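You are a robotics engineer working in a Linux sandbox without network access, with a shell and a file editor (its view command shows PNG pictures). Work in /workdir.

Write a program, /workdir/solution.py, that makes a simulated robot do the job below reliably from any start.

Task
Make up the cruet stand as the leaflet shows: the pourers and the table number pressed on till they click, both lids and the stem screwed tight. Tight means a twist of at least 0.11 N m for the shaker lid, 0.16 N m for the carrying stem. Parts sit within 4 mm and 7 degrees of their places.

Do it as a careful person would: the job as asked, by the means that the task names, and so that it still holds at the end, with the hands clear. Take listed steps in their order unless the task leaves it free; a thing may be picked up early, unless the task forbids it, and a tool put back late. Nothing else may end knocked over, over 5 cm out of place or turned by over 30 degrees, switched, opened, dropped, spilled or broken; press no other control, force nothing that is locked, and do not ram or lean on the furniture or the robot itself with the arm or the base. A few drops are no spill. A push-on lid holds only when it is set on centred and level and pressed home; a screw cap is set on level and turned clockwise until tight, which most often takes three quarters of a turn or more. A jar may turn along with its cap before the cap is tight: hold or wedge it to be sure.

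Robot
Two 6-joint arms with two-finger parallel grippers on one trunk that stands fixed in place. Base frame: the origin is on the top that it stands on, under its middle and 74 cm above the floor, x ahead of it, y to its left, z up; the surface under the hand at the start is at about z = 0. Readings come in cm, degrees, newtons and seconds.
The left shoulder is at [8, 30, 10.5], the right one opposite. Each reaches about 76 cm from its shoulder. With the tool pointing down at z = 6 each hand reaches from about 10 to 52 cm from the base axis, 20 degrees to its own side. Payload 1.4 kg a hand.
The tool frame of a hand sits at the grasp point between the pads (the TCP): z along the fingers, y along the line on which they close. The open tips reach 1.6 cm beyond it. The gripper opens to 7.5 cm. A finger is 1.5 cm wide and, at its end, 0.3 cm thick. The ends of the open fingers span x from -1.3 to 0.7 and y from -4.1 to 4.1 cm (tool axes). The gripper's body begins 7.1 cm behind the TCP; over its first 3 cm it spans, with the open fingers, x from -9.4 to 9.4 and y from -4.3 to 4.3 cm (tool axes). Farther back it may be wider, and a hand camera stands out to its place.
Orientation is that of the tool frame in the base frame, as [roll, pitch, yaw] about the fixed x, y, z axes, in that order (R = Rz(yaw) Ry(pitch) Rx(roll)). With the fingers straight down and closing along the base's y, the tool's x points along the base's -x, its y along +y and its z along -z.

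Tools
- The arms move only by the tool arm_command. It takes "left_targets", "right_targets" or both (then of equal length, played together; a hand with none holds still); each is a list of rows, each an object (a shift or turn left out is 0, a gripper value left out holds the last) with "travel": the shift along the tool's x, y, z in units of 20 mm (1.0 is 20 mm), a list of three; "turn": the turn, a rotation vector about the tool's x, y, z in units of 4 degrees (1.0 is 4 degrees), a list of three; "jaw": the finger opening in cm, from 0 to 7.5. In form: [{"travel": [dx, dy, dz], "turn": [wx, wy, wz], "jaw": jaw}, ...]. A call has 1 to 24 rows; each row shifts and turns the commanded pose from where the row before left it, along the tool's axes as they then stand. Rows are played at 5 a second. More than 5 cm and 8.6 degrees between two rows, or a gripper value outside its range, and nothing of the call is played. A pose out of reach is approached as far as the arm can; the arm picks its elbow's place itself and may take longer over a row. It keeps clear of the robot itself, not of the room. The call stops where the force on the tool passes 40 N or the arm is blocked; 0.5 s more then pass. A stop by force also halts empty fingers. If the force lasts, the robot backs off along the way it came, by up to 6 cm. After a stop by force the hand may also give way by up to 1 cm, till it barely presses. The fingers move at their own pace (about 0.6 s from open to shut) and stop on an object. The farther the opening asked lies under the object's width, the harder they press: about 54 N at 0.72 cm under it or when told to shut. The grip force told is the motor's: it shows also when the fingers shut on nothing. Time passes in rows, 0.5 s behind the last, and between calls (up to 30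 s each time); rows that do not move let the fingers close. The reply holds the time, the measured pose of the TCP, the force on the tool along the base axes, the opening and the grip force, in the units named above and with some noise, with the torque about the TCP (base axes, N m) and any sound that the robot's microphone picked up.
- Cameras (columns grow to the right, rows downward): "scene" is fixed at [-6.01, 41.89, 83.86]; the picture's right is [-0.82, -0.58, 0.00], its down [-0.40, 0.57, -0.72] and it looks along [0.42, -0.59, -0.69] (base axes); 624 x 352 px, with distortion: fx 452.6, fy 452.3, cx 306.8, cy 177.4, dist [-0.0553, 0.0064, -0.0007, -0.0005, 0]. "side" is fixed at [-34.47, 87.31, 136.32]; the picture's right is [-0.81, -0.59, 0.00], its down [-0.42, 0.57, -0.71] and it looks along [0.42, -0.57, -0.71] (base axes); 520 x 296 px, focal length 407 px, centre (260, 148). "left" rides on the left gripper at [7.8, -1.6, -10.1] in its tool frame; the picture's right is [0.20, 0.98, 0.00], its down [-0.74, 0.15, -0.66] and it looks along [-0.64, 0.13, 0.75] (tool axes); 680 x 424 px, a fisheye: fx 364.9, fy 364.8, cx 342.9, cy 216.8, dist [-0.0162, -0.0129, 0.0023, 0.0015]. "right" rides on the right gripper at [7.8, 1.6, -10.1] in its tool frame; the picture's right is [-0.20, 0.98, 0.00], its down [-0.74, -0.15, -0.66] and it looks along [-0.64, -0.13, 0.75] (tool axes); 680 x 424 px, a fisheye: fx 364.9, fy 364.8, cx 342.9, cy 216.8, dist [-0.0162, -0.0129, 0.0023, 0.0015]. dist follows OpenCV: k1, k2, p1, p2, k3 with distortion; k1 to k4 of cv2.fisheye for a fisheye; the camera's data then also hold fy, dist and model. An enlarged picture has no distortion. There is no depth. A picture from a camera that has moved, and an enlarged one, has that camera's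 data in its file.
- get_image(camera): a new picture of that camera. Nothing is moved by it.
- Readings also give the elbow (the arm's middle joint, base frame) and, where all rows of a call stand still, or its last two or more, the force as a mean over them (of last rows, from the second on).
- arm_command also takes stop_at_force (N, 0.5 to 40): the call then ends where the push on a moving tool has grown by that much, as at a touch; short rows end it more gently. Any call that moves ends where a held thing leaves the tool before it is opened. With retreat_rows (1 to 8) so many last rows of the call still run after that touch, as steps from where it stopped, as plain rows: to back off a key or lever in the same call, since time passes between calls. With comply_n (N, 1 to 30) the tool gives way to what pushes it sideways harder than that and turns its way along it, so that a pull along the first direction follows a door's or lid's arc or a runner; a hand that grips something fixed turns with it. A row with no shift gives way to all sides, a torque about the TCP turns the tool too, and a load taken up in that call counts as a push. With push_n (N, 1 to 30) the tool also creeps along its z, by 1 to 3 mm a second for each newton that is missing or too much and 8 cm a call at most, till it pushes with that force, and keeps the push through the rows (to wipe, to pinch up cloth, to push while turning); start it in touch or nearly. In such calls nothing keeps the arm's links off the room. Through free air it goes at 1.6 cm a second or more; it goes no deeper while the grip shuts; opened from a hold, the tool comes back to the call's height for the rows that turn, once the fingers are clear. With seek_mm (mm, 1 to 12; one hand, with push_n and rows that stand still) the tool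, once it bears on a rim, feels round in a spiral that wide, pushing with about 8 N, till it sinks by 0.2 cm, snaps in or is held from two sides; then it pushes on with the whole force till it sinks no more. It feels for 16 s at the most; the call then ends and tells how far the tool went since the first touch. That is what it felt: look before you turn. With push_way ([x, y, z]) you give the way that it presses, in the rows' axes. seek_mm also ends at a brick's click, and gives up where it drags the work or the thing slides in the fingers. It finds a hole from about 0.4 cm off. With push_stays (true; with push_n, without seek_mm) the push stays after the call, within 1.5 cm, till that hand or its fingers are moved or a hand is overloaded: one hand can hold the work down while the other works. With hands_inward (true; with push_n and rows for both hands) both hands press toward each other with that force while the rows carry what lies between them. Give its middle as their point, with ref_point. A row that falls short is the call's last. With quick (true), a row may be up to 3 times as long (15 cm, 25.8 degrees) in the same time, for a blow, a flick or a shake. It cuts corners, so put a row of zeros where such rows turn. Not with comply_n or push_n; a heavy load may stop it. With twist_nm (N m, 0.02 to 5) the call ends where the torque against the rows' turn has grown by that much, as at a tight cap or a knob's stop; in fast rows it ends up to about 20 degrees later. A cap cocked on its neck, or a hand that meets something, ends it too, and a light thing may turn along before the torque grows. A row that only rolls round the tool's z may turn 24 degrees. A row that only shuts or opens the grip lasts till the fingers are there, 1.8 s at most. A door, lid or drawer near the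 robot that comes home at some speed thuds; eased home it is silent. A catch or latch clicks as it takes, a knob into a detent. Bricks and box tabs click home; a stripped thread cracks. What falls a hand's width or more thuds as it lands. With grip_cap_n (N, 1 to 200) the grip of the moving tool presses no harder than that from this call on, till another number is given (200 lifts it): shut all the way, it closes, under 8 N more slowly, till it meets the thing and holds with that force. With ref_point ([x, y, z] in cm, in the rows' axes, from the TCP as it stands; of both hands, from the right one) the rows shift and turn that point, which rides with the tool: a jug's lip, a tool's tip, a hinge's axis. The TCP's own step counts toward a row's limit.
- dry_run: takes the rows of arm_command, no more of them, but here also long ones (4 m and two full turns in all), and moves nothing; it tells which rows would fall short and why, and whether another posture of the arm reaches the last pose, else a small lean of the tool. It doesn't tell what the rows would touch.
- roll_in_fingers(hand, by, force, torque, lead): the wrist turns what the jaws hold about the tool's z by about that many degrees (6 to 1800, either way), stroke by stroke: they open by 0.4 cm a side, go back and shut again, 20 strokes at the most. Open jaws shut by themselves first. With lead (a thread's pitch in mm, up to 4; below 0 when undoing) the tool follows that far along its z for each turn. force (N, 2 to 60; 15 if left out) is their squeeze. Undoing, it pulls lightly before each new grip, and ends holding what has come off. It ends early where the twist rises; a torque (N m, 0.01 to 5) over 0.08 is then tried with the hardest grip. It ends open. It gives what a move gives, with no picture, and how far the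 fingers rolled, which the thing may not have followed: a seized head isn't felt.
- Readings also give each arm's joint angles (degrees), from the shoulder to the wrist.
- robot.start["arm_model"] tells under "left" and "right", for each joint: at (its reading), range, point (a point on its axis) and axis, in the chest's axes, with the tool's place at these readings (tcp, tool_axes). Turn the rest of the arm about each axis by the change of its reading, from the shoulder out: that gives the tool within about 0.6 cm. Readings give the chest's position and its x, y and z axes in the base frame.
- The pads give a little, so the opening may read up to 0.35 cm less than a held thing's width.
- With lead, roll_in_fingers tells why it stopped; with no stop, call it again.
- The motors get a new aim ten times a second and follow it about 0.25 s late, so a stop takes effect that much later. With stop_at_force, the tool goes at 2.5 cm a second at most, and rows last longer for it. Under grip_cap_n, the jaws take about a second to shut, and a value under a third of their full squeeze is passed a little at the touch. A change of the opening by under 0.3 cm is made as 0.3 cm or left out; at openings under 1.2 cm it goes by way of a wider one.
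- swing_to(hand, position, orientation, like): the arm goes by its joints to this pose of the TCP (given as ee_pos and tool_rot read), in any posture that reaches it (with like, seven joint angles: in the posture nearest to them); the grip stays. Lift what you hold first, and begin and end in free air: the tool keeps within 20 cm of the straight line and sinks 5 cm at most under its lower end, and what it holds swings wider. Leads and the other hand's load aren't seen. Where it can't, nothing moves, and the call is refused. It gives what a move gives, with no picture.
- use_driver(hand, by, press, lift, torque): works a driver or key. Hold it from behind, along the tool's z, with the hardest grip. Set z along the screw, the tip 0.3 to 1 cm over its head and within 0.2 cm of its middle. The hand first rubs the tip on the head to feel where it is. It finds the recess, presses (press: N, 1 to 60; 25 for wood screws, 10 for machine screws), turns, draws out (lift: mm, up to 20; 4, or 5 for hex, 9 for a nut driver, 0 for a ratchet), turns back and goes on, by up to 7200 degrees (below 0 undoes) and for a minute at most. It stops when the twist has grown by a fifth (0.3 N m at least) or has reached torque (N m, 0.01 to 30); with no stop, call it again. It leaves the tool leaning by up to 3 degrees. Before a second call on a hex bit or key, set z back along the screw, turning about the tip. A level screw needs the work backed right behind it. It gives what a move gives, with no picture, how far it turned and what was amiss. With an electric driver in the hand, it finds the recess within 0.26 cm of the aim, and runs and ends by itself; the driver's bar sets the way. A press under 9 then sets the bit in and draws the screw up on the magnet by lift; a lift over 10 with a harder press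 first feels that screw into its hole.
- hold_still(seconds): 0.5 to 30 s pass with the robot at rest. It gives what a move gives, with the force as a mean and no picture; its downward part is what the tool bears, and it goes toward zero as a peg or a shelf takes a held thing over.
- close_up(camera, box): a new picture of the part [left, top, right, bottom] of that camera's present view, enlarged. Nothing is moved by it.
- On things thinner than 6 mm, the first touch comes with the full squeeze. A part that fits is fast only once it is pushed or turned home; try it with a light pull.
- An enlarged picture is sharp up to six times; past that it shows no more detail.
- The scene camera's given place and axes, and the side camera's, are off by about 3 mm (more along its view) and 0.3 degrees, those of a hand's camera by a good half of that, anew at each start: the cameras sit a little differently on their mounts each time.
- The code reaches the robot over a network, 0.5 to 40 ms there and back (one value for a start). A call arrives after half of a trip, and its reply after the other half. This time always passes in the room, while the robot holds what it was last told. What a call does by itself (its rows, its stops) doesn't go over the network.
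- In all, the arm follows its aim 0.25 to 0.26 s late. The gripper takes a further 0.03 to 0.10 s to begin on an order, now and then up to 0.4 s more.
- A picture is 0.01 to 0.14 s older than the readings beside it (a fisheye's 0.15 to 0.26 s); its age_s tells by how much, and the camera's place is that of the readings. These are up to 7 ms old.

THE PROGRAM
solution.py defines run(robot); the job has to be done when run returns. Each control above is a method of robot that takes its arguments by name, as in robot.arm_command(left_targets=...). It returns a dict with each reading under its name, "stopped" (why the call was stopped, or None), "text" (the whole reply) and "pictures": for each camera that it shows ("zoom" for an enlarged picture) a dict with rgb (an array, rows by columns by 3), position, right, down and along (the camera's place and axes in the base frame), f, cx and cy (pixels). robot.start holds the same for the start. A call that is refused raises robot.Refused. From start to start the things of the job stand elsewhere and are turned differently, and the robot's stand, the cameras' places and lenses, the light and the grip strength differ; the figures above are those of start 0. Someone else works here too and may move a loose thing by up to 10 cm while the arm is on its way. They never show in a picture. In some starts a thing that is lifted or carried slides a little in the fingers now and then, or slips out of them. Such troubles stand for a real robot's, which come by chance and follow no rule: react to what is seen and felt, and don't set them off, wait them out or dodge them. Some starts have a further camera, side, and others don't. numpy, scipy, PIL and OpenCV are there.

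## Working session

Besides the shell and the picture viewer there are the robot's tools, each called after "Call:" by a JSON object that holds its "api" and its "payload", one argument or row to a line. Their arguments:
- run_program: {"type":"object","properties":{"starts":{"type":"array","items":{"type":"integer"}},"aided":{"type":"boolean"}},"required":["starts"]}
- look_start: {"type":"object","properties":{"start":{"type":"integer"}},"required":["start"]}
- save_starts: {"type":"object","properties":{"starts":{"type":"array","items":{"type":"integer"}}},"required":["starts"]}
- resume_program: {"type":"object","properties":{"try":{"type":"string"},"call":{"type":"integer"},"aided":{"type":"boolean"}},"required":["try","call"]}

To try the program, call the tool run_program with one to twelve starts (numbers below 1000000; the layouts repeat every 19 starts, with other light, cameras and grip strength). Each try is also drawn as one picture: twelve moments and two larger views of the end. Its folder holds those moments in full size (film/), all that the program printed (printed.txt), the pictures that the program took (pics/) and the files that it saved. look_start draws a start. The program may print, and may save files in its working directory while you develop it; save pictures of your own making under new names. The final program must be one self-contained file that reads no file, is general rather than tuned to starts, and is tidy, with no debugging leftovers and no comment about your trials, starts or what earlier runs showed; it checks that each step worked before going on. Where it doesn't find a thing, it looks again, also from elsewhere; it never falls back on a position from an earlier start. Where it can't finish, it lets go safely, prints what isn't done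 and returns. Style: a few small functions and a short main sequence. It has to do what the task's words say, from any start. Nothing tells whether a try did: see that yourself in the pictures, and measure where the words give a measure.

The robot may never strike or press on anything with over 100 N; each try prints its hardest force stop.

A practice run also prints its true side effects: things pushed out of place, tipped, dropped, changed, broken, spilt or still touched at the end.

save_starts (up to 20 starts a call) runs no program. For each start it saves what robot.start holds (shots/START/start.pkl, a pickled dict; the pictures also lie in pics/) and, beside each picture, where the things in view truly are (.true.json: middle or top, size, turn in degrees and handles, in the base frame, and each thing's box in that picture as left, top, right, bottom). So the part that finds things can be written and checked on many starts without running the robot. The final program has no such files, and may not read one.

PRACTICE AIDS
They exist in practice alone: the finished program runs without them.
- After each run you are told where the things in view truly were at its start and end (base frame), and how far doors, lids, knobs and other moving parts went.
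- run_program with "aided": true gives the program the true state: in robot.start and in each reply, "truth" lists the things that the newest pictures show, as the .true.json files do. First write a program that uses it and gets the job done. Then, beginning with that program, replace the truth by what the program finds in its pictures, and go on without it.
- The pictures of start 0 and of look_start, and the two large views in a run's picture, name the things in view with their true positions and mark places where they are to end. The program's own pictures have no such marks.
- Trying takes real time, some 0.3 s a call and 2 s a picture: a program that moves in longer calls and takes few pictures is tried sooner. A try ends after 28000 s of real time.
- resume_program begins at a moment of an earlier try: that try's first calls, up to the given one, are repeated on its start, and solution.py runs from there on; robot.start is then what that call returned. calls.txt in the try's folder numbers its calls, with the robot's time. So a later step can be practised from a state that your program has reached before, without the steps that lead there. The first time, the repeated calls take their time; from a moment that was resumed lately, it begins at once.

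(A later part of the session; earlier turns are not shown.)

```bash
cd /workdir; cat > /tmp/a.py <<'E'
import pickle, json, numpy as np, cv2
for i in range(19):
    t=json.load(open(f'shots/{i}/pics/000_scene.true.json'))
    s=pickle.load(open(f'shots/{i}/start.pkl','rb'))
    print('---',i, list(s['pictures']), s['left_ee_pos'], s['right_ee_pos'], s['pictures']['scene']['position'],s['pictures']['scene']['along'],s['pictures']['scene']['f'],s['pictures']['scene']['rgb'].shape, s['pictures']['left']['f'], s['pictures']['left']['rgb'].shape)
    for th in t['things']:
        if 'size' not in th: print('  ',th); continue
        print('  ',th['name'][:20],th['centre'],th['yaw'],th['tilt'], th['size'] if i<3 or 'tray' in th['name'] or 'base' in th['name'] else '')
E
python3 /tmp/a.py > /tmp/a.txt; cat /tmp/a.txt | cut -c1-170
```

```text
--- 0 ['scene', 'right', 'left', 'side'] [39.93, 29.65, 10.9] [15.95, -54.23, 12.32] [-6.01 41.89 83.86] [ 0.4171 -0.5868 -0.6941] 452.6 (352, 624, 3) 364.9 (424, 680, 3)
   cruet stand base [38.0, -22.5, 1.3] -90.0 0 [20.0, 14.0, 2.6]
   small oil cruet [46.3, 10.1, 5.7] -88.0 0 [4.8, 4.8, 10.6]
   small vinegar cruet [46.7, -0.9, 5.7] -88.0 0 [4.8, 4.8, 10.6]
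   glazed salt shaker [37.0, -40.7, 3.4] -134.0 0 [3.8, 3.8, 6.0]
   glazed pepper shaker [37.5, -51.0, 3.4] -90.0 0 [3.8, 3.8, 6.0]
   toothpick holder [27.5, 4.0, 3.7] -88.0 0 [3.2, 3.2, 6.6]
   cruet pourer [36.3, 9.8, 3.3] -88.0 0 [2.5, 2.5, 5.6]
   cruet pourer [46.2, -7.2, 1.7] 49.0 90 [2.5, 2.5, 5.6]
   shaker lid [28.5, -43.0, 1.4] -90.0 0 [3.8, 3.8, 1.9]
   shaker lid [28.5, -51.0, 1.4] -90.0 0 [3.8, 3.8, 1.9]
   carrying stem [47.0, -56.0, 7.6] -90.0 0 [2.8, 2.8, 14.3]
   table number [43.3, -43.3, 1.3] 104.0 105 [4.4, 2.4, 5.0]
   cruet tray [38.0, -50.0, 1.1] -90.0 0 [27.0, 32.0, 2.2]
   cruet tray [37.5, 4.8, 0.9] -88.0 0 [27.0, 32.0, 1.8]
   spray arm tray [30.0, 20.5, -24.4] -90.0 0 [27.0, 32.0, 1.2]
--- 1 ['scene', 'right', 'left', 'side'] [39.78, 29.67, 11.53] [18.73, -63.13, 12.05] [-27.44  41.27 118.2 ] [ 0.4039 -0.4878 -0.7739] 452.6 (352, 624, 3) 364.9 (424, 680
   cruet stand base [38.0, -22.5, 1.3] -90.0 0 [20.0, 14.0, 2.6]
   small oil cruet [45.8, 9.7, 5.7] -90.0 0 [4.8, 4.8, 10.6]
   small vinegar cruet [47.9, -1.0, 5.7] -116.0 0 [4.8, 4.8, 10.6]
   glazed salt shaker [37.9, -41.7, 3.4] 52.0 0 [3.8, 3.8, 6.0]
   glazed pepper shaker [36.6, -53.7, 3.4] -92.0 0 [3.8, 3.8, 6.0]
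   toothpick holder [26.9, 4.1, 3.7] -90.0 0 [3.2, 3.2, 6.6]
   cruet pourer [35.8, 9.6, 3.3] -90.0 0 [2.5, 2.5, 5.6]
   cruet pourer [49.3, -16.7, 1.3] -6.0 90 [2.5, 2.5, 5.6]
   shaker lid [27.9, -45.4, 1.4] -92.0 0 [3.8, 3.8, 1.9]
   shaker lid [27.6, -53.4, 1.4] -92.0 0 [3.8, 3.8, 1.9]
   carrying stem [45.9, -59.1, 7.6] -92.0 0 [2.8, 2.8, 14.3]
   table number [49.4, -25.4, 0.9] -137.0 105 [4.4, 2.4, 5.0]
   cruet tray [37.2, -52.7, 1.1] -92.0 0 [27.0, 32.0, 2.2]
   cruet tray [36.9, 4.6, 0.9] -90.0 0 [27.0, 32.0, 1.8]
   {'name': 'burger press plunger', 'centre': [6.0, -97.0, 30.2], 'moves': 'slides', 'axis': [0.0, 0.0, -1.0], 'now': -0.0, 'shut_open': [0.0, 8.5], 'box': [474, 17, 514,
   {'name': 'salad spinner basket', 'centre': [35.0, -100.5, 16.9], 'moves': 'turns', 'axis': [0.0, 0.0, -1.0], 'pivot': [35.0, -100.5, 12.9], 'now': -0.0, 'shut_open': [
--- 2 ['scene', 'right', 'left', 'side'] [39.63, 29.6, 11.22] [39.84, -29.68, 11.89] [108.03  -3.18 118.8 ] [-0.5893 -0.168  -0.7902] 452.6 (352, 624, 3) 364.9 (424, 680,
   cruet stand base [38.0, -22.5, 1.3] -90.0 0 [20.0, 14.0, 2.6]
   small oil cruet [45.8, 9.8, 5.7] -86.0 0 [4.8, 4.8, 10.6]
   small vinegar cruet [46.5, -1.2, 5.7] -86.0 0 [4.8, 4.8, 10.6]
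   glazed salt shaker [37.6, -41.4, 3.4] -42.0 0 [3.8, 3.8, 6.0]
   glazed pepper shaker [36.3, -53.5, 3.4] -91.0 0 [3.8, 3.8, 6.0]
   toothpick holder [27.2, 3.0, 3.7] -86.0 0 [3.2, 3.2, 6.6]
   cruet pourer [35.8, 9.1, 3.3] -86.0 0 [2.5, 2.5, 5.6]
   cruet pourer [36.6, -1.9, 3.3] -86.0 0 [2.5, 2.5, 5.6]
   shaker lid [27.4, -45.4, 1.4] -91.0 0 [3.8, 3.8, 1.9]
   shaker lid [27.3, -53.4, 1.4] -91.0 0 [3.8, 3.8, 1.9]
   carrying stem [45.8, -58.6, 7.6] -91.0 0 [2.8, 2.8, 14.3]
   table number [50.6, -16.7, 0.9] 6.0 105 [4.4, 2.4, 5.0]
   leaflet [64.5, -22.5, 13.3] -90.0 0 [42.0, 19.3, 26.5]
   cruet tray [36.9, -52.5, 1.1] -91.0 0 [27.0, 32.0, 2.2]
   cruet tray [37.2, 4.2, 0.9] -86.0 0 [27.0, 32.0, 1.8]
--- 3 ['scene', 'right', 'left', 'side'] [39.46, 29.62, 11.53] [39.85, -29.62, 11.75] [ -3.22  64.98 113.48] [ 0.2365 -0.5388 -0.8086] 452.6 (352, 624, 3) 364.9 (424, 680
   cruet stand base [38.0, -2.5, 1.3] -90.0 0 [20.0, 14.0, 2.6]
   small oil cruet [46.2, 31.2, 5.7] -92.0 0 
   small vinegar cruet [50.3, 7.5, 5.3] 96.0 0 
   glazed salt shaker [39.9, -22.1, 3.4] 176.0 0 
   glazed pepper shaker [35.7, -32.8, 3.4] -89.0 0 
   toothpick holder [27.0, 26.4, 3.7] -92.0 0 
   cruet pourer [36.2, 31.6, 3.3] -92.0 0 
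   cruet pourer [50.1, 1.2, 1.3] -167.0 90 
   shaker lid [26.6, -24.9, 1.4] -89.0 0 
   shaker lid [26.7, -32.9, 1.4] -89.0 0 
   carrying stem [45.3, -37.7, 7.6] -89.0 0 
   table number [47.0, -21.4, 1.3] -23.0 105 
   cruet tray [37.0, 26.5, 0.9] -92.0 0 [27.0, 32.0, 1.8]
   cruet tray [36.2, -31.8, 1.1] -89.0 0 [27.0, 32.0, 2.2]
   leaflet [65.3, -3.3, 13.3] -91.0 0 
   spray arm tray [30.0, 40.5, -24.4] -90.0 0 [27.0, 32.0, 1.2]
--- 4 ['scene', 'right', 'left', 'side'] [39.66, 29.67, 11.22] [18.88, -62.97, 11.75] [-9.68 42.05 79.65] [ 0.3673 -0.6519 -0.6634] 452.6 (352, 624, 3) 364.9 (424, 680, 3
   cruet stand base [38.0, -22.5, 1.3] -90.0 0 [20.0, 14.0, 2.6]
   small oil cruet [47.0, 10.0, 5.7] -90.0 0 
   small vinegar cruet [49.1, -3.2, 5.7] 61.0 0 
   glazed salt shaker [39.2, -41.1, 3.4] -118.0 0 
   glazed pepper shaker [36.2, -52.2, 3.4] -90.0 0 
   toothpick holder [28.0, 4.5, 3.7] -90.0 0 
   cruet pourer [37.0, 10.0, 3.3] -90.0 0 
   cruet pourer [37.0, -1.0, 3.3] -90.0 0 
   shaker lid [27.3, -44.2, 1.4] -90.0 0 
   shaker lid [27.2, -52.2, 1.4] -90.0 0 
   carrying stem [45.7, -57.3, 7.6] -90.0 0 
   table number [51.4, -30.4, 0.9] 117.0 105 
   cruet tray [36.8, -51.2, 1.1] -90.0 0 [27.0, 32.0, 2.2]
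   cruet tray [38.0, 5.0, 0.9] -90.0 0 [27.0, 32.0, 1.8]
   {'name': 'burger press plunger', 'centre': [6.0, -97.0, 30.2], 'moves': 'slides', 'axis': [0.0, 0.0, -1.0], 'now': -0.0, 'shut_open': [0.0, 8.5], 'box': [475, -6, 511,
   {'name': 'salad spinner basket', 'centre': [35.0, -100.5, 16.9], 'moves': 'turns', 'axis': [0.0, 0.0, -1.0], 'pivot': [35.0, -100.5, 12.9], 'now': -0.0, 'shut_open': [
--- 5 ['scene', 'right', 'left', 'side'] [39.88, 29.6, 10.26] [18.82, -63.05, 11.78] [-2.91 39.77 86.03] [ 0.3075 -0.6195 -0.7223] 452.6 (352, 624, 3) 364.9 (424, 680, 3)
   cruet stand base [38.0, -22.5, 1.3] -90.0 0 [20.0, 14.0, 2.6]
   small oil cruet [46.2, 9.1, 5.7] -92.0 0 
   small vinegar cruet [45.9, -1.9, 5.7] -92.0 0 
   glazed salt shaker [37.0, -43.9, 3.4] -92.0 0 
   glazed pepper shaker [36.7, -51.9, 3.4] -92.0 0 
   toothpick holder [27.1, 4.2, 3.7] -92.0 0 
   cruet pourer [36.2, 9.4, 3.3] -92.0 0 
   cruet pourer [46.0, -7.6, 1.7] 162.0 90 
   shaker lid [28.0, -43.6, 1.4] -92.0 0 
   shaker lid [27.8, -51.6, 1.4] -92.0 0 
   carrying stem [46.1, -57.2, 7.6] -92.0 0 
   table number [46.4, -41.2, 1.4] 139.0 98 
   cruet tray [37.3, -50.9, 1.1] -92.0 0 [27.0, 32.0, 2.2]
   cruet tray [37.1, 4.4, 0.9] -92.0 0 [27.0, 32.0, 1.8]
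   {'name': 'burger press plunger', 'centre': [6.0, -97.0, 30.2], 'moves': 'slides', 'axis': [0.0, 0.0, -1.0], 'now': -0.0, 'shut_open': [0.0, 8.5], 'box': [466, -6, 502,
   {'name': 'salad spinner basket', 'centre': [35.0, -100.5, 16.9], 'moves': 'turns', 'axis': [0.0, 0.0, -1.0], 'pivot': [35.0, -100.5, 12.9], 'now': -0.0, 'shut_open': [
--- 6 ['scene', 'right', 'left', 'side'] [39.7, 29.67, 10.92] [18.8, -62.88, 11.56] [-1.71 33.37 90.6 ] [ 0.2997 -0.5547 -0.7762] 443.8 (352, 624, 3) 364.9 (424, 680, 3)
   cruet stand base [38.0, -22.5, 1.3] -90.0 0 [20.0, 14.0, 2.6]
   small oil cruet [47.0, 10.0, 5.7] -90.0 0 
   small vinegar cruet [47.0, -1.0, 5.7] -90.0 0 
   glazed salt shaker [37.5, -43.0, 3.4] -90.0 0 
   glazed pepper shaker [37.5, -51.0, 3.4] -90.0 0 
   toothpick holder [28.0, 4.5, 3.7] -90.0 0 
   cruet pourer [37.0, 10.0, 3.3] -90.0 0 
   cruet pourer [37.0, -1.0, 3.3] -90.0 0 
   shaker lid [28.5, -43.0, 1.4] -90.0 0 
   shaker lid [28.5, -51.0, 1.4] -90.0 0 
   carrying stem [47.0, -56.0, 7.6] -90.0 0 
   table number [49.0, -41.0, 1.3] -166.0 105 
   cruet tray [38.0, -50.0, 1.1] -90.0 0 [27.0, 32.0, 2.2]
   cruet tray [38.0, 5.0, 0.9] -90.0 0 [27.0, 32.0, 1.8]
   {'name': 'salad spinner basket', 'centre': [35.0, -100.5, 16.9], 'moves': 'turns', 'axis': [0.0, 0.0, -1.0], 'pivot': [35.0, -100.5, 12.9], 'now': -0.0, 'shut_open': [
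   salad spinner [35.9, -100.5, 18.7] -90.0 0 
--- 7 ['scene', 'right', 'left', 'side'] [39.23, 29.65, 11.44] [39.85, -29.63, 11.9] [-27.42  65.43  99.27] [ 0.444  -0.5714 -0.6901] 452.6 (352, 624, 3) 364.9 (424, 680,
   cruet stand base [38.0, -2.5, 1.3] -90.0 0 [20.0, 14.0, 2.6]
   small oil cruet [46.2, 29.7, 5.7] -91.0 0 
   small vinegar cruet [46.3, 16.0, 5.7] -101.0 0 
   glazed salt shaker [37.5, -23.0, 3.4] -90.0 0 
   glazed pepper shaker [37.5, -31.0, 3.4] -90.0 0 
   toothpick holder [27.1, 24.6, 3.7] -91.0 0 
   cruet pourer [36.2, 29.9, 3.3] -91.0 0 
   cruet pourer [49.9, -5.8, 1.3] -143.0 90 
   shaker lid [28.5, -23.0, 1.4] -90.0 0 
   shaker lid [28.5, -31.0, 1.4] -90.0 0 
   carrying stem [47.0, -36.0, 7.6] -90.0 0 
   table number [48.8, -21.9, 1.3] 160.0 105 
   cruet tray [38.0, -30.0, 1.1] -90.0 0 [27.0, 32.0, 2.2]
   cruet tray [37.1, 24.9, 0.9] -91.0 0 [27.0, 32.0, 1.8]
   leaflet [64.9, 0.8, 13.3] -89.0 0 
--- 8 ['scene', 'right', 'left', 'side'] [39.68, 29.64, 11.22] [18.73, -63.08, 11.78] [-12.59  31.45  86.47] [ 0.4101 -0.5424 -0.7332] 452.6 (352, 624, 3) 364.9 (424, 680
   cruet stand base [38.0, -22.5, 1.3] -90.0 0 [20.0, 14.0, 2.6]
   small oil cruet [47.0, 10.0, 5.7] -90.0 0 
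   small vinegar cruet [47.0, -1.0, 5.7] -90.0 0 
   glazed salt shaker [37.9, -41.1, 3.4] -23.0 0 
   glazed pepper shaker [37.5, -51.0, 3.4] -90.0 0 
   toothpick holder [28.0, 4.5, 3.7] -90.0 0 
   cruet pourer [37.0, 10.0, 3.3] -90.0 0 
   cruet pourer [37.0, -1.0, 3.3] -90.0 0 
   shaker lid [28.5, -43.0, 1.4] -90.0 0 
   shaker lid [28.5, -51.0, 1.4] -90.0 0 
   carrying stem [47.0, -56.0, 7.6] -90.0 0 
   table number [51.4, -39.2, 1.6] 66.0 92 
   cruet tray [38.0, -50.0, 1.1] -90.0 0 [27.0, 32.0, 2.2]
   cruet tray [38.0, 5.0, 0.9] -90.0 0 [27.0, 32.0, 1.8]
   spray arm tray [30.0, 20.5, -24.4] -90.0 0 [27.0, 32.0, 1.2]
   {'name': 'burger press plunger', 'centre': [6.0, -97.0, 30.2], 'moves': 'slides', 'axis': [0.0, 0.0, -1.0], 'now': -0.0, 'shut_open': [0.0, 8.5], 'box': [512, -5, 550,
--- 9 ['scene', 'right', 'left', 'side'] [39.72, 29.61, 11.26] [18.73, -62.95, 11.85] [-2.11 40.15 85.11] [ 0.3058 -0.6261 -0.7173] 452.6 (352, 624, 3) 364.9 (424, 680, 3
   cruet stand base [38.0, -22.5, 1.3] -90.0 0 [20.0, 14.0, 2.6]
   small oil cruet [46.4, 8.8, 5.7] -90.0 0 
   small vinegar cruet [46.4, -2.2, 5.7] -90.0 0 
   glazed salt shaker [39.8, -38.9, 3.4] -105.0 0 
   glazed pepper shaker [37.4, -50.8, 3.4] -90.0 0 
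   toothpick holder [27.4, 3.3, 3.7] -90.0 0 
   cruet pourer [36.4, 8.8, 3.3] -90.0 0 
   cruet pourer [50.9, -11.6, 1.3] -74.0 90 
   shaker lid [28.4, -42.8, 1.4] -90.0 0 
   shaker lid [28.4, -50.8, 1.4] -90.0 0 
   carrying stem [46.8, -55.9, 7.6] -90.0 0 
   table number [51.2, -44.1, 1.3] -25.0 105 
   cruet tray [37.9, -49.8, 1.1] -90.0 0 [27.0, 32.0, 2.2]
   cruet tray [37.4, 3.8, 0.9] -90.0 0 [27.0, 32.0, 1.8]
   {'name': 'burger press plunger', 'centre': [6.0, -97.0, 30.2], 'moves': 'slides', 'axis': [0.0, 0.0, -1.0], 'now': -0.0, 'shut_open': [0.0, 8.5], 'box': [467, -6, 503,
   {'name': 'salad spinner basket', 'centre': [35.0, -100.5, 16.9], 'moves': 'turns', 'axis': [0.0, 0.0, -1.0], 'pivot': [35.0, -100.5, 12.9], 'now': -0.0, 'shut_open': [
--- 10 ['scene', 'right', 'left', 'side'] [39.53, 29.64, 11.55] [18.74, -62.96, 11.68] [-17.67  40.96  74.91] [ 0.4522 -0.6433 -0.6178] 452.6 (352, 624, 3) 364.9 (424, 68
   cruet stand base [38.0, -22.5, 1.3] -90.0 0 [20.0, 14.0, 2.6]
   small oil cruet [47.0, 10.0, 5.7] -90.0 0 
   small vinegar cruet [47.0, -1.0, 5.7] -90.0 0 
   glazed salt shaker [49.0, -30.7, 3.0] -17.0 0 
   glazed pepper shaker [36.1, -50.9, 3.4] -88.0 0 
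   toothpick holder [28.0, 4.5, 3.7] -90.0 0 
   cruet pourer [37.0, 10.0, 3.3] -90.0 0 
   cruet pourer [51.5, -9.1, 1.4] -103.0 85 
   shaker lid [26.7, -43.2, 1.4] -88.0 0 
   shaker lid [27.1, -51.2, 1.4] -88.0 0 
   carrying stem [45.8, -55.5, 7.6] -88.0 0 
   table number [43.9, -37.9, 1.5] 117.0 95 
   cruet tray [36.5, -49.8, 1.1] -88.0 0 [27.0, 32.0, 2.2]
   cruet tray [38.0, 5.0, 0.9] -90.0 0 [27.0, 32.0, 1.8]
   {'name': 'salad spinner basket', 'centre': [35.0, -100.5, 16.9], 'moves': 'turns', 'axis': [0.0, 0.0, -1.0], 'pivot': [35.0, -100.5, 12.9], 'now': -0.0, 'shut_open': [
   salad spinner [35.9, -100.5, 18.7] -90.0 0 
--- 11 ['scene', 'right', 'left', 'side'] [39.76, 29.63, 11.18] [18.91, -62.97, 11.76] [-12.88  39.58  79.69] [ 0.4182 -0.6244 -0.6597] 452.6 (352, 624, 3) 364.9 (424, 68
   cruet stand base [38.0, -22.5, 1.3] -90.0 0 [20.0, 14.0, 2.6]
   small oil cruet [47.0, 10.0, 5.7] -90.0 0 
   small vinegar cruet [47.0, -1.0, 5.7] -90.0 0 
   glazed salt shaker [37.7, -44.1, 3.4] -32.0 0 
   glazed pepper shaker [37.3, -50.9, 3.4] -90.0 0 
   toothpick holder [28.0, 4.5, 3.7] -90.0 0 
   cruet pourer [37.0, 10.0, 3.3] -90.0 0 
   cruet pourer [49.7, -13.0, 1.3] -60.0 90 
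   shaker lid [28.3, -43.0, 1.4] -90.0 0 
   shaker lid [28.3, -51.0, 1.4] -90.0 0 
   carrying stem [46.8, -55.9, 7.6] -90.0 0 
   table number [50.5, -24.0, 0.9] 154.0 105 
   cruet tray [37.8, -49.9, 1.1] -90.0 0 [27.0, 32.0, 2.2]
   cruet tray [38.0, 5.0, 0.9] -90.0 0 [27.0, 32.0, 1.8]
   {'name': 'burger press plunger', 'centre': [6.0, -97.0, 30.2], 'moves': 'slides', 'axis': [0.0, 0.0, -1.0], 'now': -0.0, 'shut_open': [0.0, 8.5], 'box': [492, -5, 528,
   {'name': 'salad spinner basket', 'centre': [35.0, -100.5, 16.9], 'moves': 'turns', 'axis': [0.0, 0.0, -1.0], 'pivot': [35.0, -100.5, 12.9], 'now': -0.0, 'shut_open': [
--- 12 ['scene', 'right', 'left', 'side'] [39.76, 29.9, 10.5] [18.82, -62.79, 11.68] [51.   45.23 84.77] [-0.2416 -0.6387 -0.7305] 397.8 (352, 624, 3) 364.9 (424, 680, 3)
   cruet stand base [38.0, -22.5, 1.3] -90.0 0 [20.0, 14.0, 2.6]
   small oil cruet [45.4, 9.8, 5.7] -88.0 0 
   small vinegar cruet [47.6, -1.0, 5.7] -60.0 0 
   glazed salt shaker [38.1, -41.2, 3.4] -151.0 0 
   glazed pepper shaker [36.3, -53.1, 3.4] -85.0 0 
   toothpick holder [26.6, 3.6, 3.7] -88.0 0 
   cruet pourer [35.4, 9.4, 3.3] -88.0 0 
   cruet pourer [50.6, -11.0, 1.3] -120.0 90 
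   shaker lid [26.6, -46.0, 1.4] -85.0 0 
   shaker lid [27.3, -53.9, 1.4] -85.0 0 
   carrying stem [46.2, -57.3, 7.6] -85.0 0 
   table number [47.4, -40.8, 1.3] 46.0 105 
   cruet tray [36.7, -52.1, 1.1] -85.0 0 [27.0, 32.0, 2.2]
   cruet tray [36.5, 4.4, 0.9] -88.0 0 [27.0, 32.0, 1.8]
   spray arm tray [30.0, 20.5, -24.4] -90.0 0 [27.0, 32.0, 1.2]
   {'name': 'salad spinner basket', 'centre': [35.0, -100.5, 16.9], 'moves': 'turns', 'axis': [0.0, 0.0, -1.0], 'pivot': [35.0, -100.5, 12.9], 'now': -0.0, 'shut_open': [
--- 13 ['scene', 'right', 'left', 'side'] [39.82, 29.63, 12.53] [15.87, -53.56, 12.24] [-30.57  53.64 109.97] [ 0.4874 -0.5349 -0.6902] 452.6 (352, 624, 3) 364.9 (424, 68
   cruet stand base [38.0, -22.5, 1.3] -90.0 0 [20.0, 14.0, 2.6]
   small oil cruet [47.0, 10.0, 5.7] -90.0 0 
   small vinegar cruet [47.0, -1.0, 5.7] -90.0 0 
   glazed salt shaker [46.8, -44.2, 3.4] -139.0 0 
   glazed pepper shaker [35.8, -54.1, 3.4] -92.0 0 
   toothpick holder [28.0, 4.5, 3.7] -90.0 0 
   cruet pourer [37.0, 10.0, 3.3] -90.0 0 
   cruet pourer [37.0, -1.0, 3.3] -90.0 0 
   shaker lid [27.0, -45.8, 1.4] -92.0 0 
   shaker lid [26.8, -53.8, 1.4] -92.0 0 
   carrying stem [45.2, -59.3, 7.6] -92.0 0 
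   table number [49.9, -22.0, 0.9] -131.0 105 
   cruet tray [36.3, -53.1, 1.1] -92.0 0 [27.0, 32.0, 2.2]
   cruet tray [38.0, 5.0, 0.9] -90.0 0 [27.0, 32.0, 1.8]
--- 14 ['scene', 'right', 'left', 'side'] [30.72, 29.68, 12.08] [39.55, -29.6, 12.23] [ 4.98 49.07 81.56] [ 0.2083 -0.5945 -0.7767] 385.7 (352, 624, 3) 364.9 (424, 680, 3
   cruet stand base [33.0, -7.5, 1.3] -90.0 0 [20.0, 14.0, 2.6]
   small oil cruet [40.0, 26.7, 5.7] -91.0 0 
   small vinegar cruet [44.7, -15.3, 5.3] -7.0 0 
   glazed salt shaker [34.5, -25.9, 3.4] -35.0 0 
   glazed pepper shaker [32.5, -36.0, 3.4] -90.0 0 
   toothpick holder [20.9, 21.6, 3.7] -91.0 0 
   cruet pourer [30.0, 26.9, 3.3] -91.0 0 
   cruet pourer [44.7, 3.6, 1.3] 139.0 90 
   shaker lid [23.5, -28.0, 1.4] -90.0 0 
   shaker lid [23.5, -36.0, 1.4] -90.0 0 
   carrying stem [42.0, -41.0, 7.6] -90.0 0 
   table number [45.7, -25.4, 1.3] -106.0 105 
   cruet tray [30.9, 21.9, 0.9] -91.0 0 [27.0, 32.0, 1.8]
   cruet tray [33.0, -35.0, 1.1] -90.0 0 [27.0, 32.0, 2.2]
   leaflet [59.9, -6.0, 13.3] -90.0 0 
--- 15 ['scene', 'right', 'left', 'side'] [39.83, 29.65, 11.18] [39.85, -29.72, 11.9] [128.    10.86  97.49] [-0.7369 -0.2803 -0.6151] 452.6 (352, 624, 3) 364.9 (424, 680
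   cruet stand base [38.0, -22.5, 1.3] -90.0 0 [20.0, 14.0, 2.6]
   small oil cruet [45.8, 9.6, 5.7] -86.0 0 
   small vinegar cruet [48.2, -3.3, 5.7] 35.0 0 
   glazed salt shaker [51.3, -33.4, 3.0] 169.0 0 
   glazed pepper shaker [36.4, -55.8, 3.4] -87.0 0 
   toothpick holder [27.2, 2.9, 3.7] -86.0 0 
   cruet pourer [35.8, 9.0, 3.3] -86.0 0 
   cruet pourer [36.5, -2.0, 3.3] -86.0 0 
   shaker lid [27.0, -48.3, 1.4] -87.0 0 
   shaker lid [27.4, -56.3, 1.4] -87.0 0 
   carrying stem [46.2, -60.3, 7.6] -87.0 0 
   table number [41.6, -43.1, 1.5] 116.0 96 
   leaflet [65.2, -23.6, 13.3] -89.0 0 
   cruet tray [37.2, 4.1, 0.9] -86.0 0 [27.0, 32.0, 1.8]
   cruet tray [36.9, -54.8, 1.1] -87.0 0 [27.0, 32.0, 2.2]
--- 16 ['scene', 'right', 'left', 'side'] [39.76, 29.59, 11.5] [39.78, -29.69, 12.15] [-36.95  74.71 144.02] [ 0.4172 -0.4496 -0.7898] 452.6 (352, 624, 3) 364.9 (424, 680
   cruet stand base [38.0, -2.5, 1.3] -90.0 0 [20.0, 14.0, 2.6]
   small oil cruet [46.4, 30.2, 5.7] -92.0 0 
   small vinegar cruet [47.3, 18.2, 5.7] -73.0 0 
   glazed salt shaker [37.1, -18.2, 3.4] 168.0 0 
   glazed pepper shaker [34.8, -30.6, 3.4] -84.0 0 
   toothpick holder [27.2, 25.4, 3.7] -92.0 0 
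   cruet pourer [36.4, 30.6, 3.3] -92.0 0 
   cruet pourer [50.4, 4.5, 1.3] -5.0 90 
   shaker lid [25.0, -23.6, 1.4] -84.0 0 
   shaker lid [25.9, -31.5, 1.4] -84.0 0 
   carrying stem [44.7, -34.5, 7.6] -83.0 0 
   table number [49.6, -8.1, 0.9] -18.0 105 
   cruet tray [37.2, 25.5, 0.9] -92.0 0 [27.0, 32.0, 1.8]
   cruet tray [35.2, -29.5, 1.1] -84.0 0 [27.0, 32.0, 2.2]
   leaflet [64.5, -2.5, 13.3] -90.0 0 
--- 17 ['scene', 'right', 'left', 'side'] [39.94, 29.65, 11.14] [39.86, -29.68, 11.87] [-26.42  91.31 136.9 ] [ 0.3233 -0.5792 -0.7484] 452.6 (352, 624, 3) 364.9 (424, 68
   cruet stand base [38.0, -2.5, 1.3] -90.0 0 [20.0, 14.0, 2.6]
   small oil cruet [44.7, 31.0, 5.7] -90.0 0 
   small vinegar cruet [50.7, 5.7, 5.3] -170.0 0 
   glazed salt shaker [41.7, -23.6, 3.4] -57.0 0 
   glazed pepper shaker [37.5, -31.0, 3.4] -90.0 0 
   toothpick holder [25.7, 25.5, 3.7] -90.0 0 
   cruet pourer [34.7, 31.0, 3.3] -90.0 0 
   cruet pourer [47.5, 16.2, 1.7] -95.0 90 
   shaker lid [28.5, -23.0, 1.4] -90.0 0 
   shaker lid [28.5, -31.0, 1.4] -90.0 0 
   carrying stem [47.0, -36.0, 7.6] -90.0 0 
   table number [48.0, -19.2, 1.3] -72.0 105 
   cruet tray [38.0, -30.0, 1.1] -90.0 0 [27.0, 32.0, 2.2]
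   cruet tray [35.7, 26.0, 0.9] -90.0 0 [27.0, 32.0, 1.8]
   leaflet [64.6, -2.5, 13.3] -90.0 0 
   spray arm tray [30.0, 40.5, -24.4] -90.0 0 [27.0, 32.0, 1.2]
--- 18 ['scene', 'right', 'left', 'side'] [39.58, 29.66, 11.43] [39.96, -29.7, 11.65] [151.43  15.27 129.26] [-0.7137 -0.2344 -0.6601] 452.6 (352, 624, 3) 364.9 (424, 680
   cruet stand base [38.0, -22.5, 1.3] -90.0 0 [20.0, 14.0, 2.6]
   small oil cruet [47.0, 10.0, 5.7] -90.0 0 
   small vinegar cruet [47.0, -1.0, 5.7] -90.0 0 
   glazed salt shaker [39.3, -40.4, 3.4] -138.0 0 
   glazed pepper shaker [36.3, -52.5, 3.4] -91.0 0 
   toothpick holder [28.0, 4.5, 3.7] -90.0 0 
   cruet pourer [37.0, 10.0, 3.3] -90.0 0 
   cruet pourer [37.0, -1.0, 3.3] -90.0 0 
   shaker lid [27.5, -44.3, 1.4] -91.0 0 
   shaker lid [27.3, -52.3, 1.4] -91.0 0 
   carrying stem [45.7, -57.7, 7.6] -91.0 0 
   table number [50.9, -26.4, 0.9] 50.0 105 
   leaflet [64.7, -24.0, 13.3] -90.0 0 
   cruet tray [36.8, -51.5, 1.1] -91.0 0 [27.0, 32.0, 2.2]
   cruet tray [38.0, 5.0, 0.9] -90.0 0 [27.0, 32.0, 1.8]
```

```bash
cd /workdir; cat > /tmp/a.py <<'E'
import pickle, json, numpy as np, cv2
ims=[]
for i in range(19):
    s=pickle.load(open(f'shots/{i}/start.pkl','rb'))
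    im=s['pictures']['scene']['rgb'][:,:,::-1].copy()
    cv2.putText(im,str(i),(5,25),0,0.9,(0,255,255),2)
    ims.append(im)
ims.append(ims[0]*0);ims.append(ims[0]*0)
for k in range(2):
    rows=[np.hstack(ims[k*9+r*3:k*9+r*3+3]) for r in range(3+k)]
    cv2.imwrite(f'/tmp/m{k}.png',np.vstack(rows))
s=pickle.load(open(f'shots/0/start.pkl','rb'))
im=s['pictures']['scene']['rgb'][:,:,::-1]
cv2.imwrite('/tmp/z.png',cv2.resize(im[30:352,120:450],None,fx=4,fy=4,interpolation=cv2.INTER_CUBIC))
E
python3 /tmp/a.py
```

```text
(no output)
```

View /tmp/m0.png

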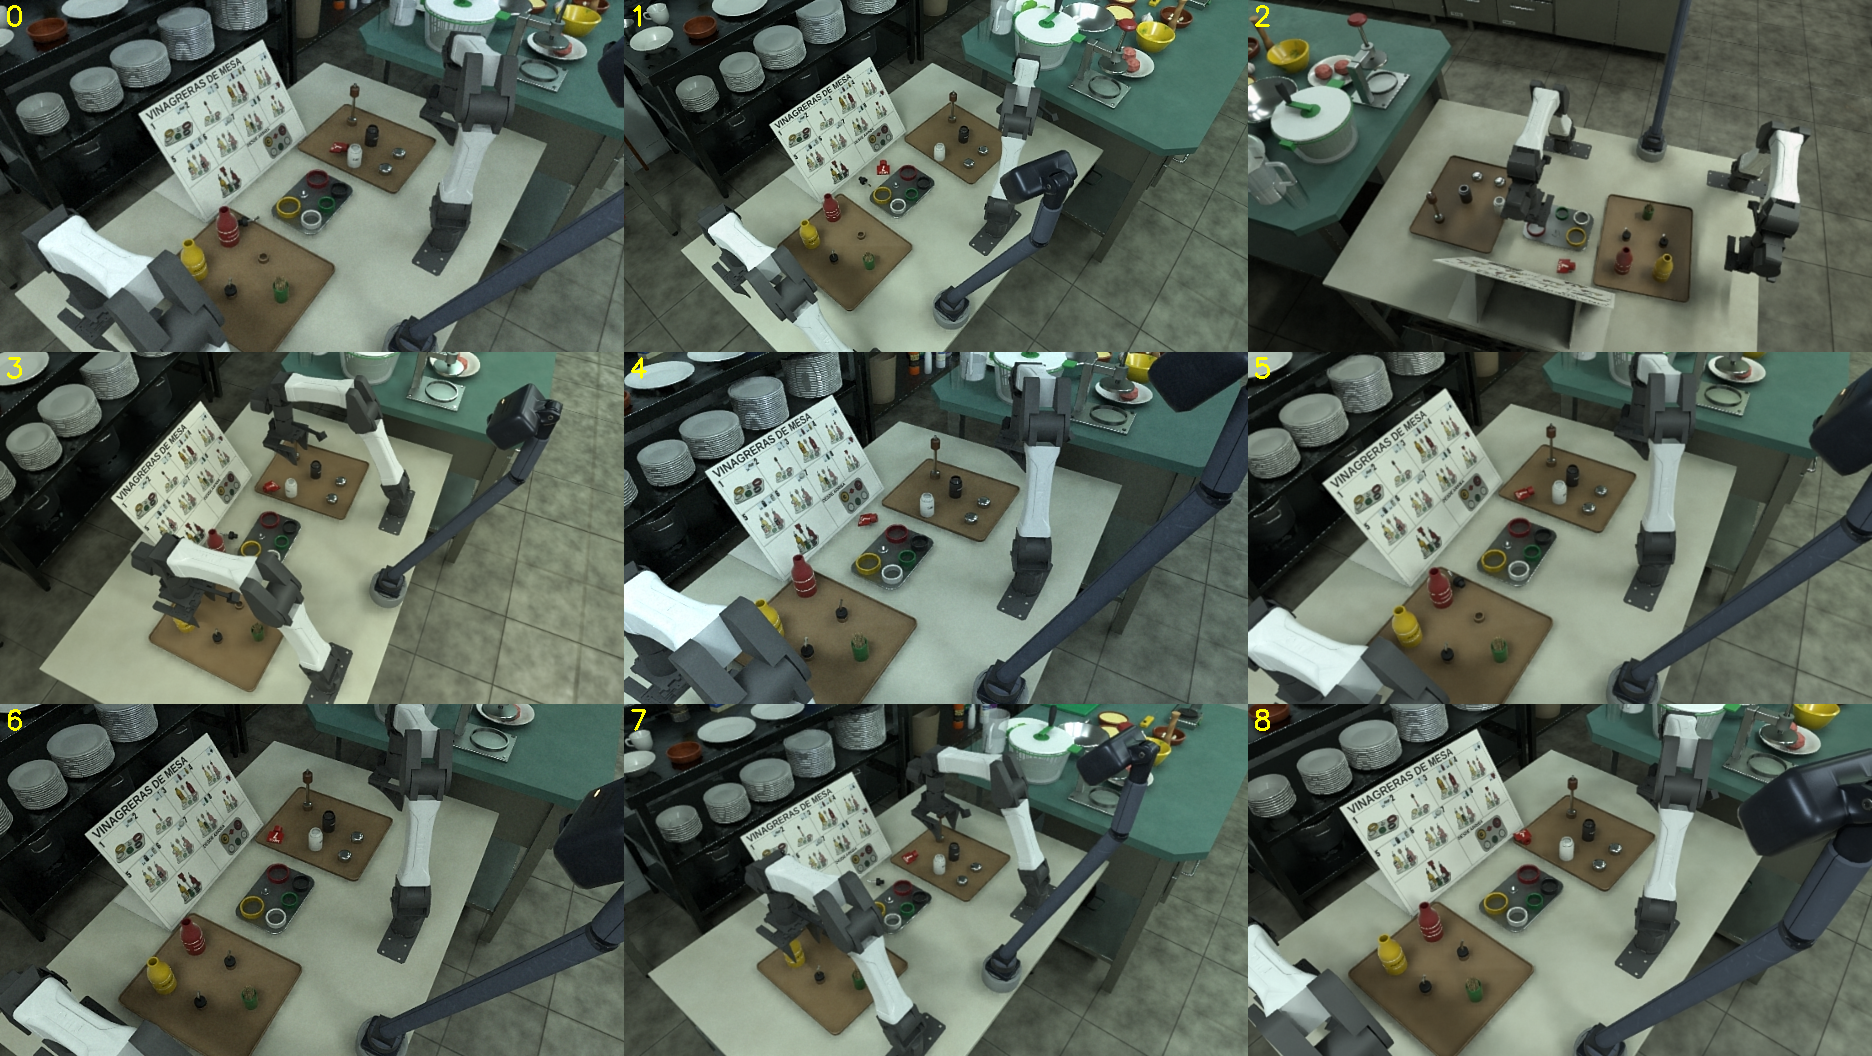

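View /tmp/m1.png

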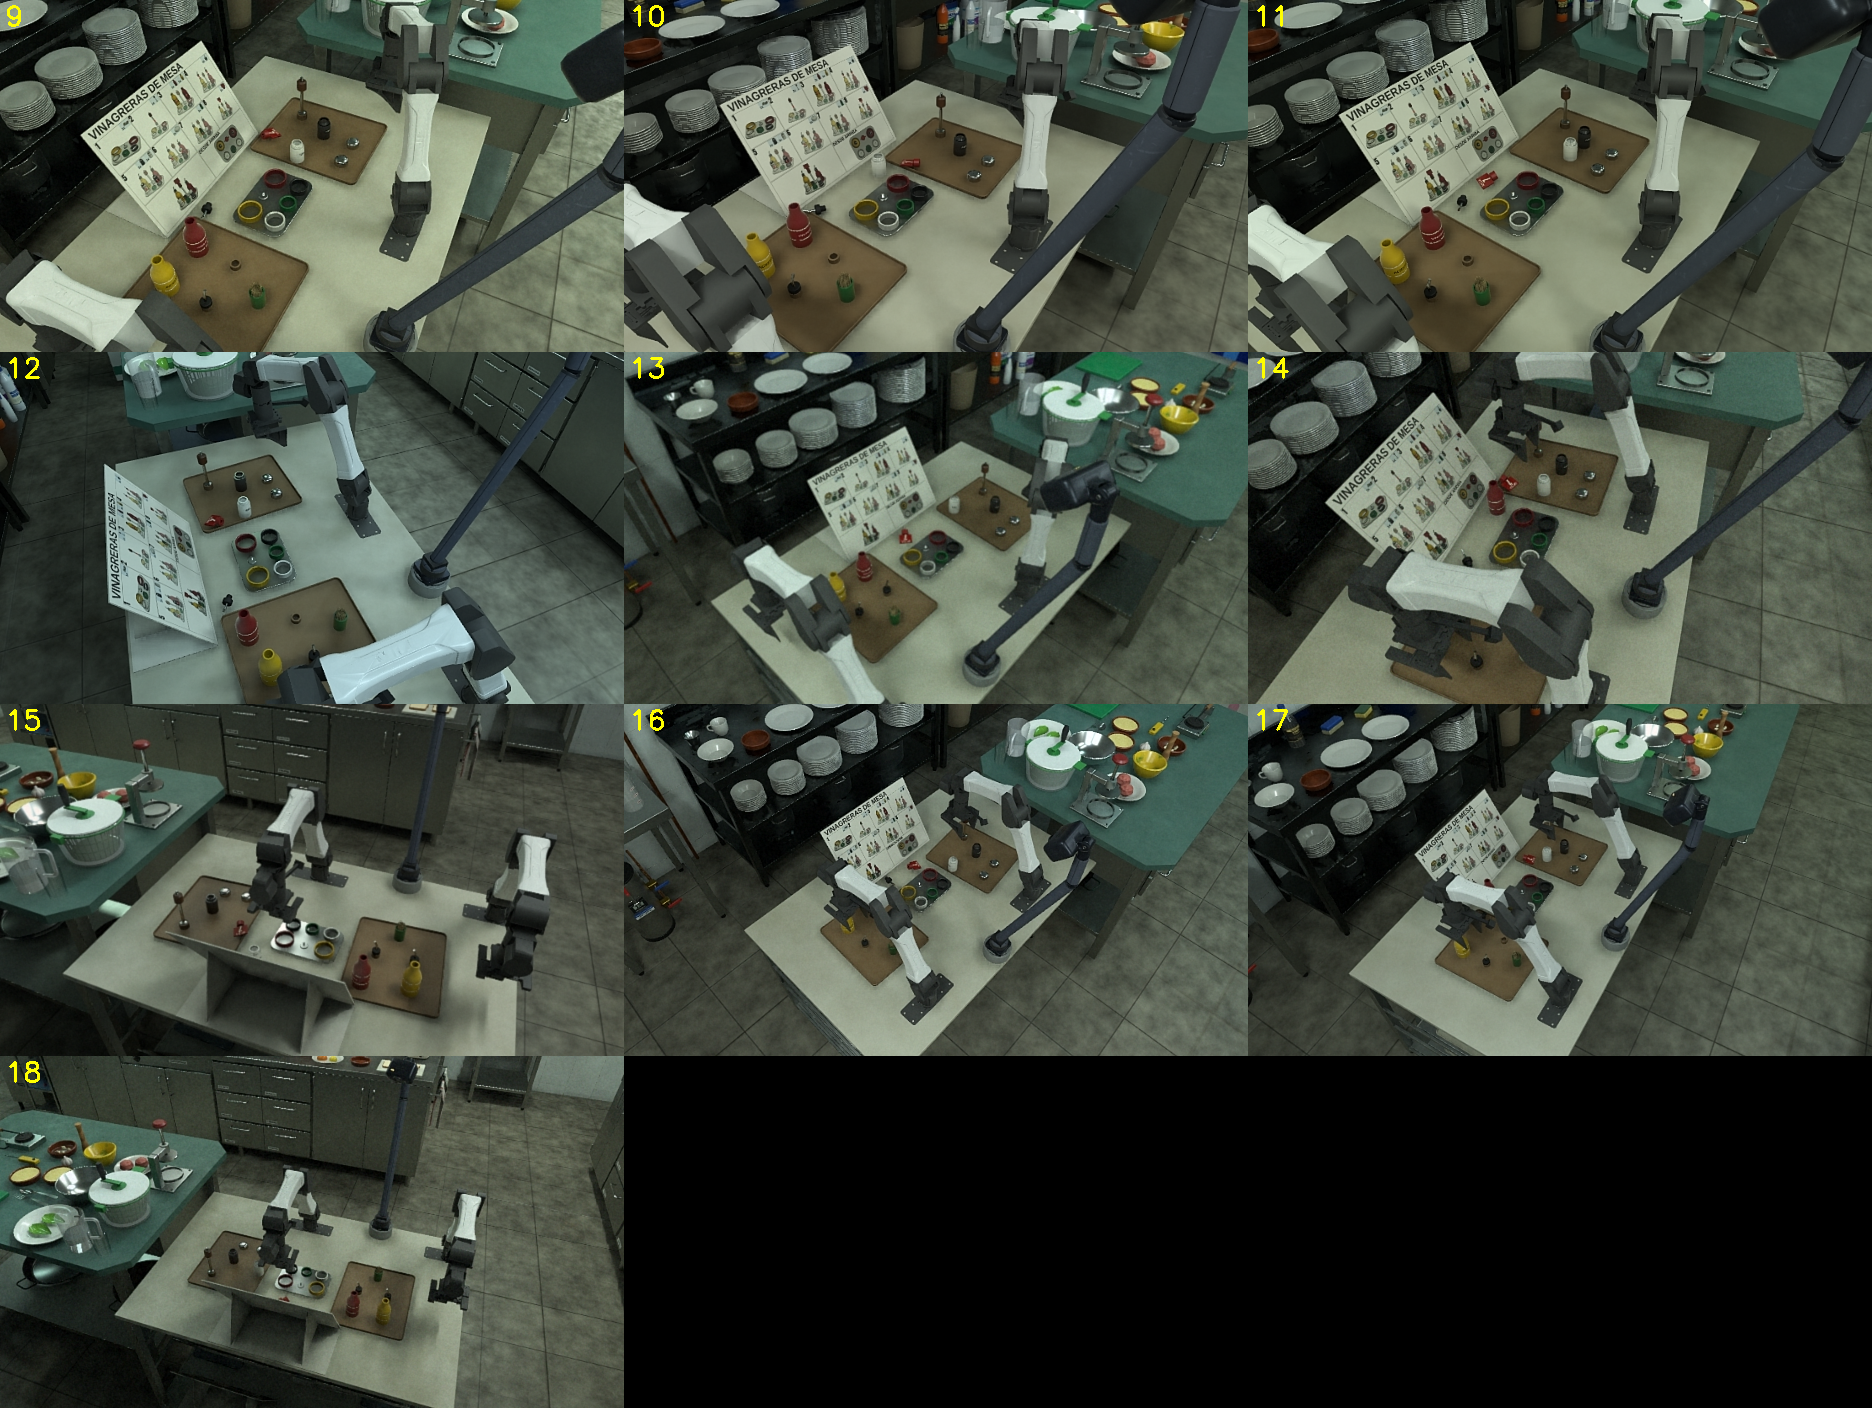

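View /tmp/z.png

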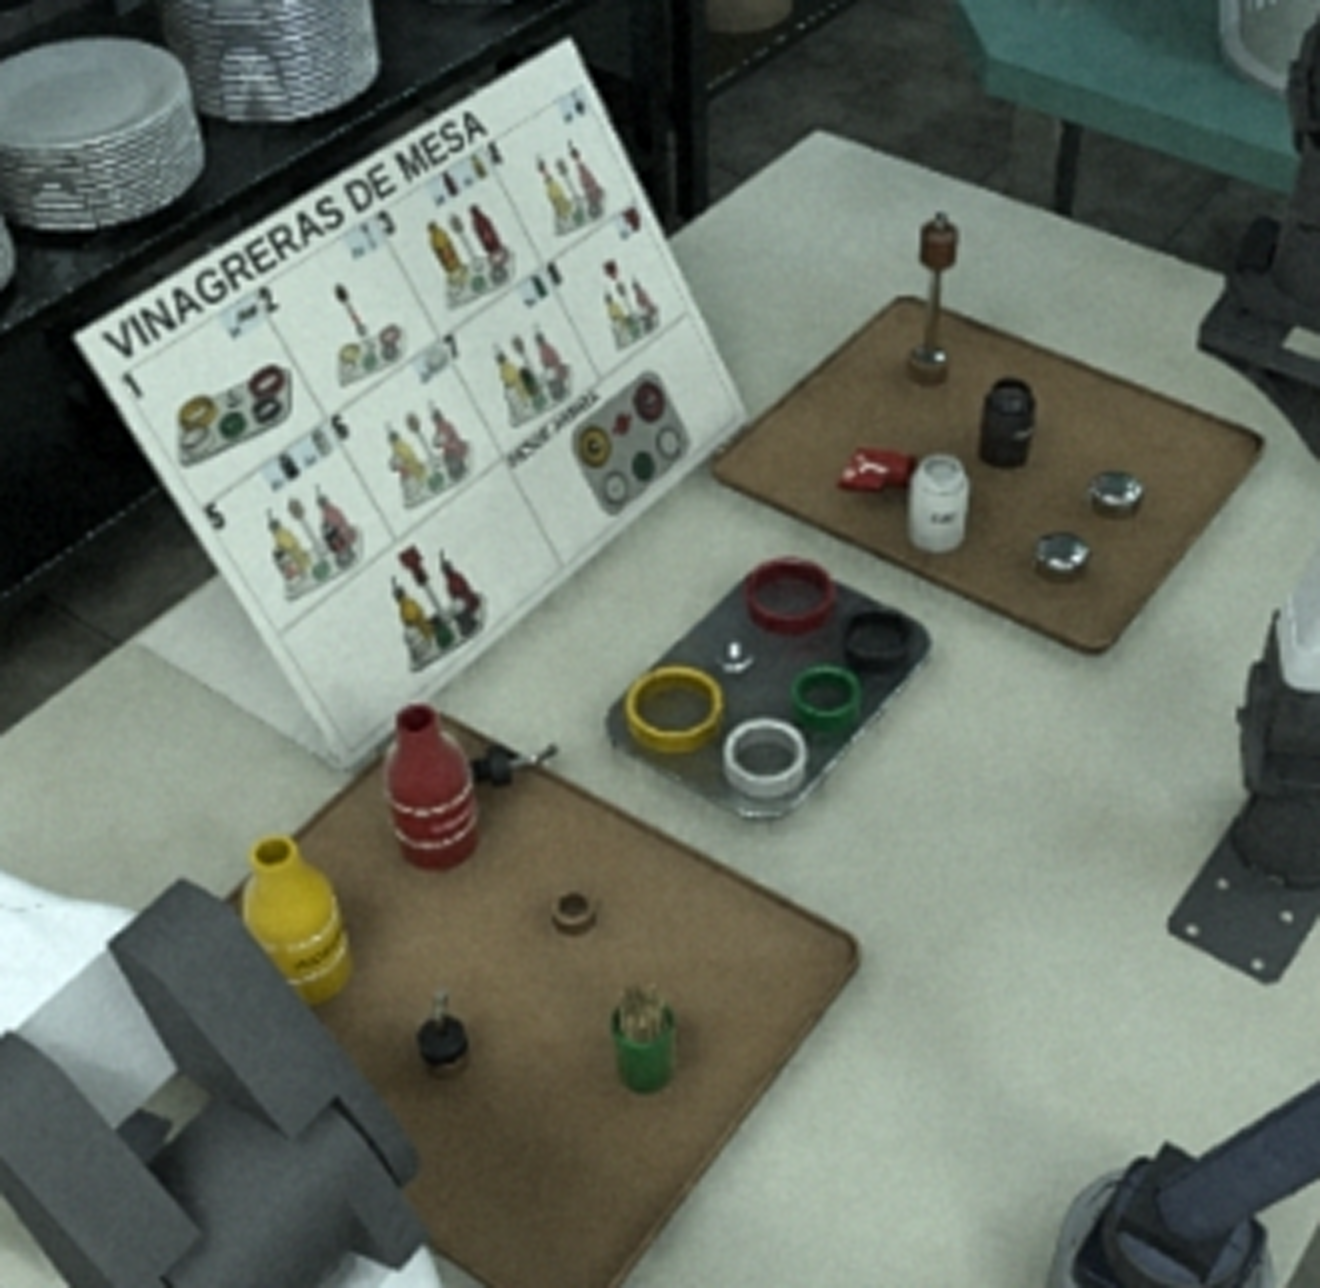

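```bash
cd /workdir; cat > solution.py <<'E'
import pickle, numpy as np
def run(robot):
    print([m for m in dir(robot) if not m.startswith('_')])
    print(robot.start.get('truth'))
    boxes=[[135,35,310,225],[145,70,225,150],[200,45,290,125],[160,125,240,205],[215,95,305,175],[265,160,360,240],[320,75,415,180],[175,200,265,290]]
    for b in boxes:
        r=robot.close_up(camera='scene',box=b)
        print(r['text'], {k:(v if k!='rgb' else v.shape) for k,v in r['pictures']['zoom'].items()})
    r=robot.get_image(camera='right'); print(r.keys(), r['text'])
    r=robot.close_up(camera='right',box=[360,180,500,400])
    print(r['text'], {k:(v if k!='rgb' else v.shape) for k,v in r['pictures']['zoom'].items()})
    r=robot.arm_command(right_targets=[{"travel":[0,0,-1]}]*5)
    print(r.keys(), r['text'], r['pictures'].keys())
    r=robot.dry_run(right_targets=[{"travel":[-10,0,-1]}]*5)
    print(r)
    r=robot.hold_still(seconds=1)
    print(r)
E
```

```text
(no output)
```

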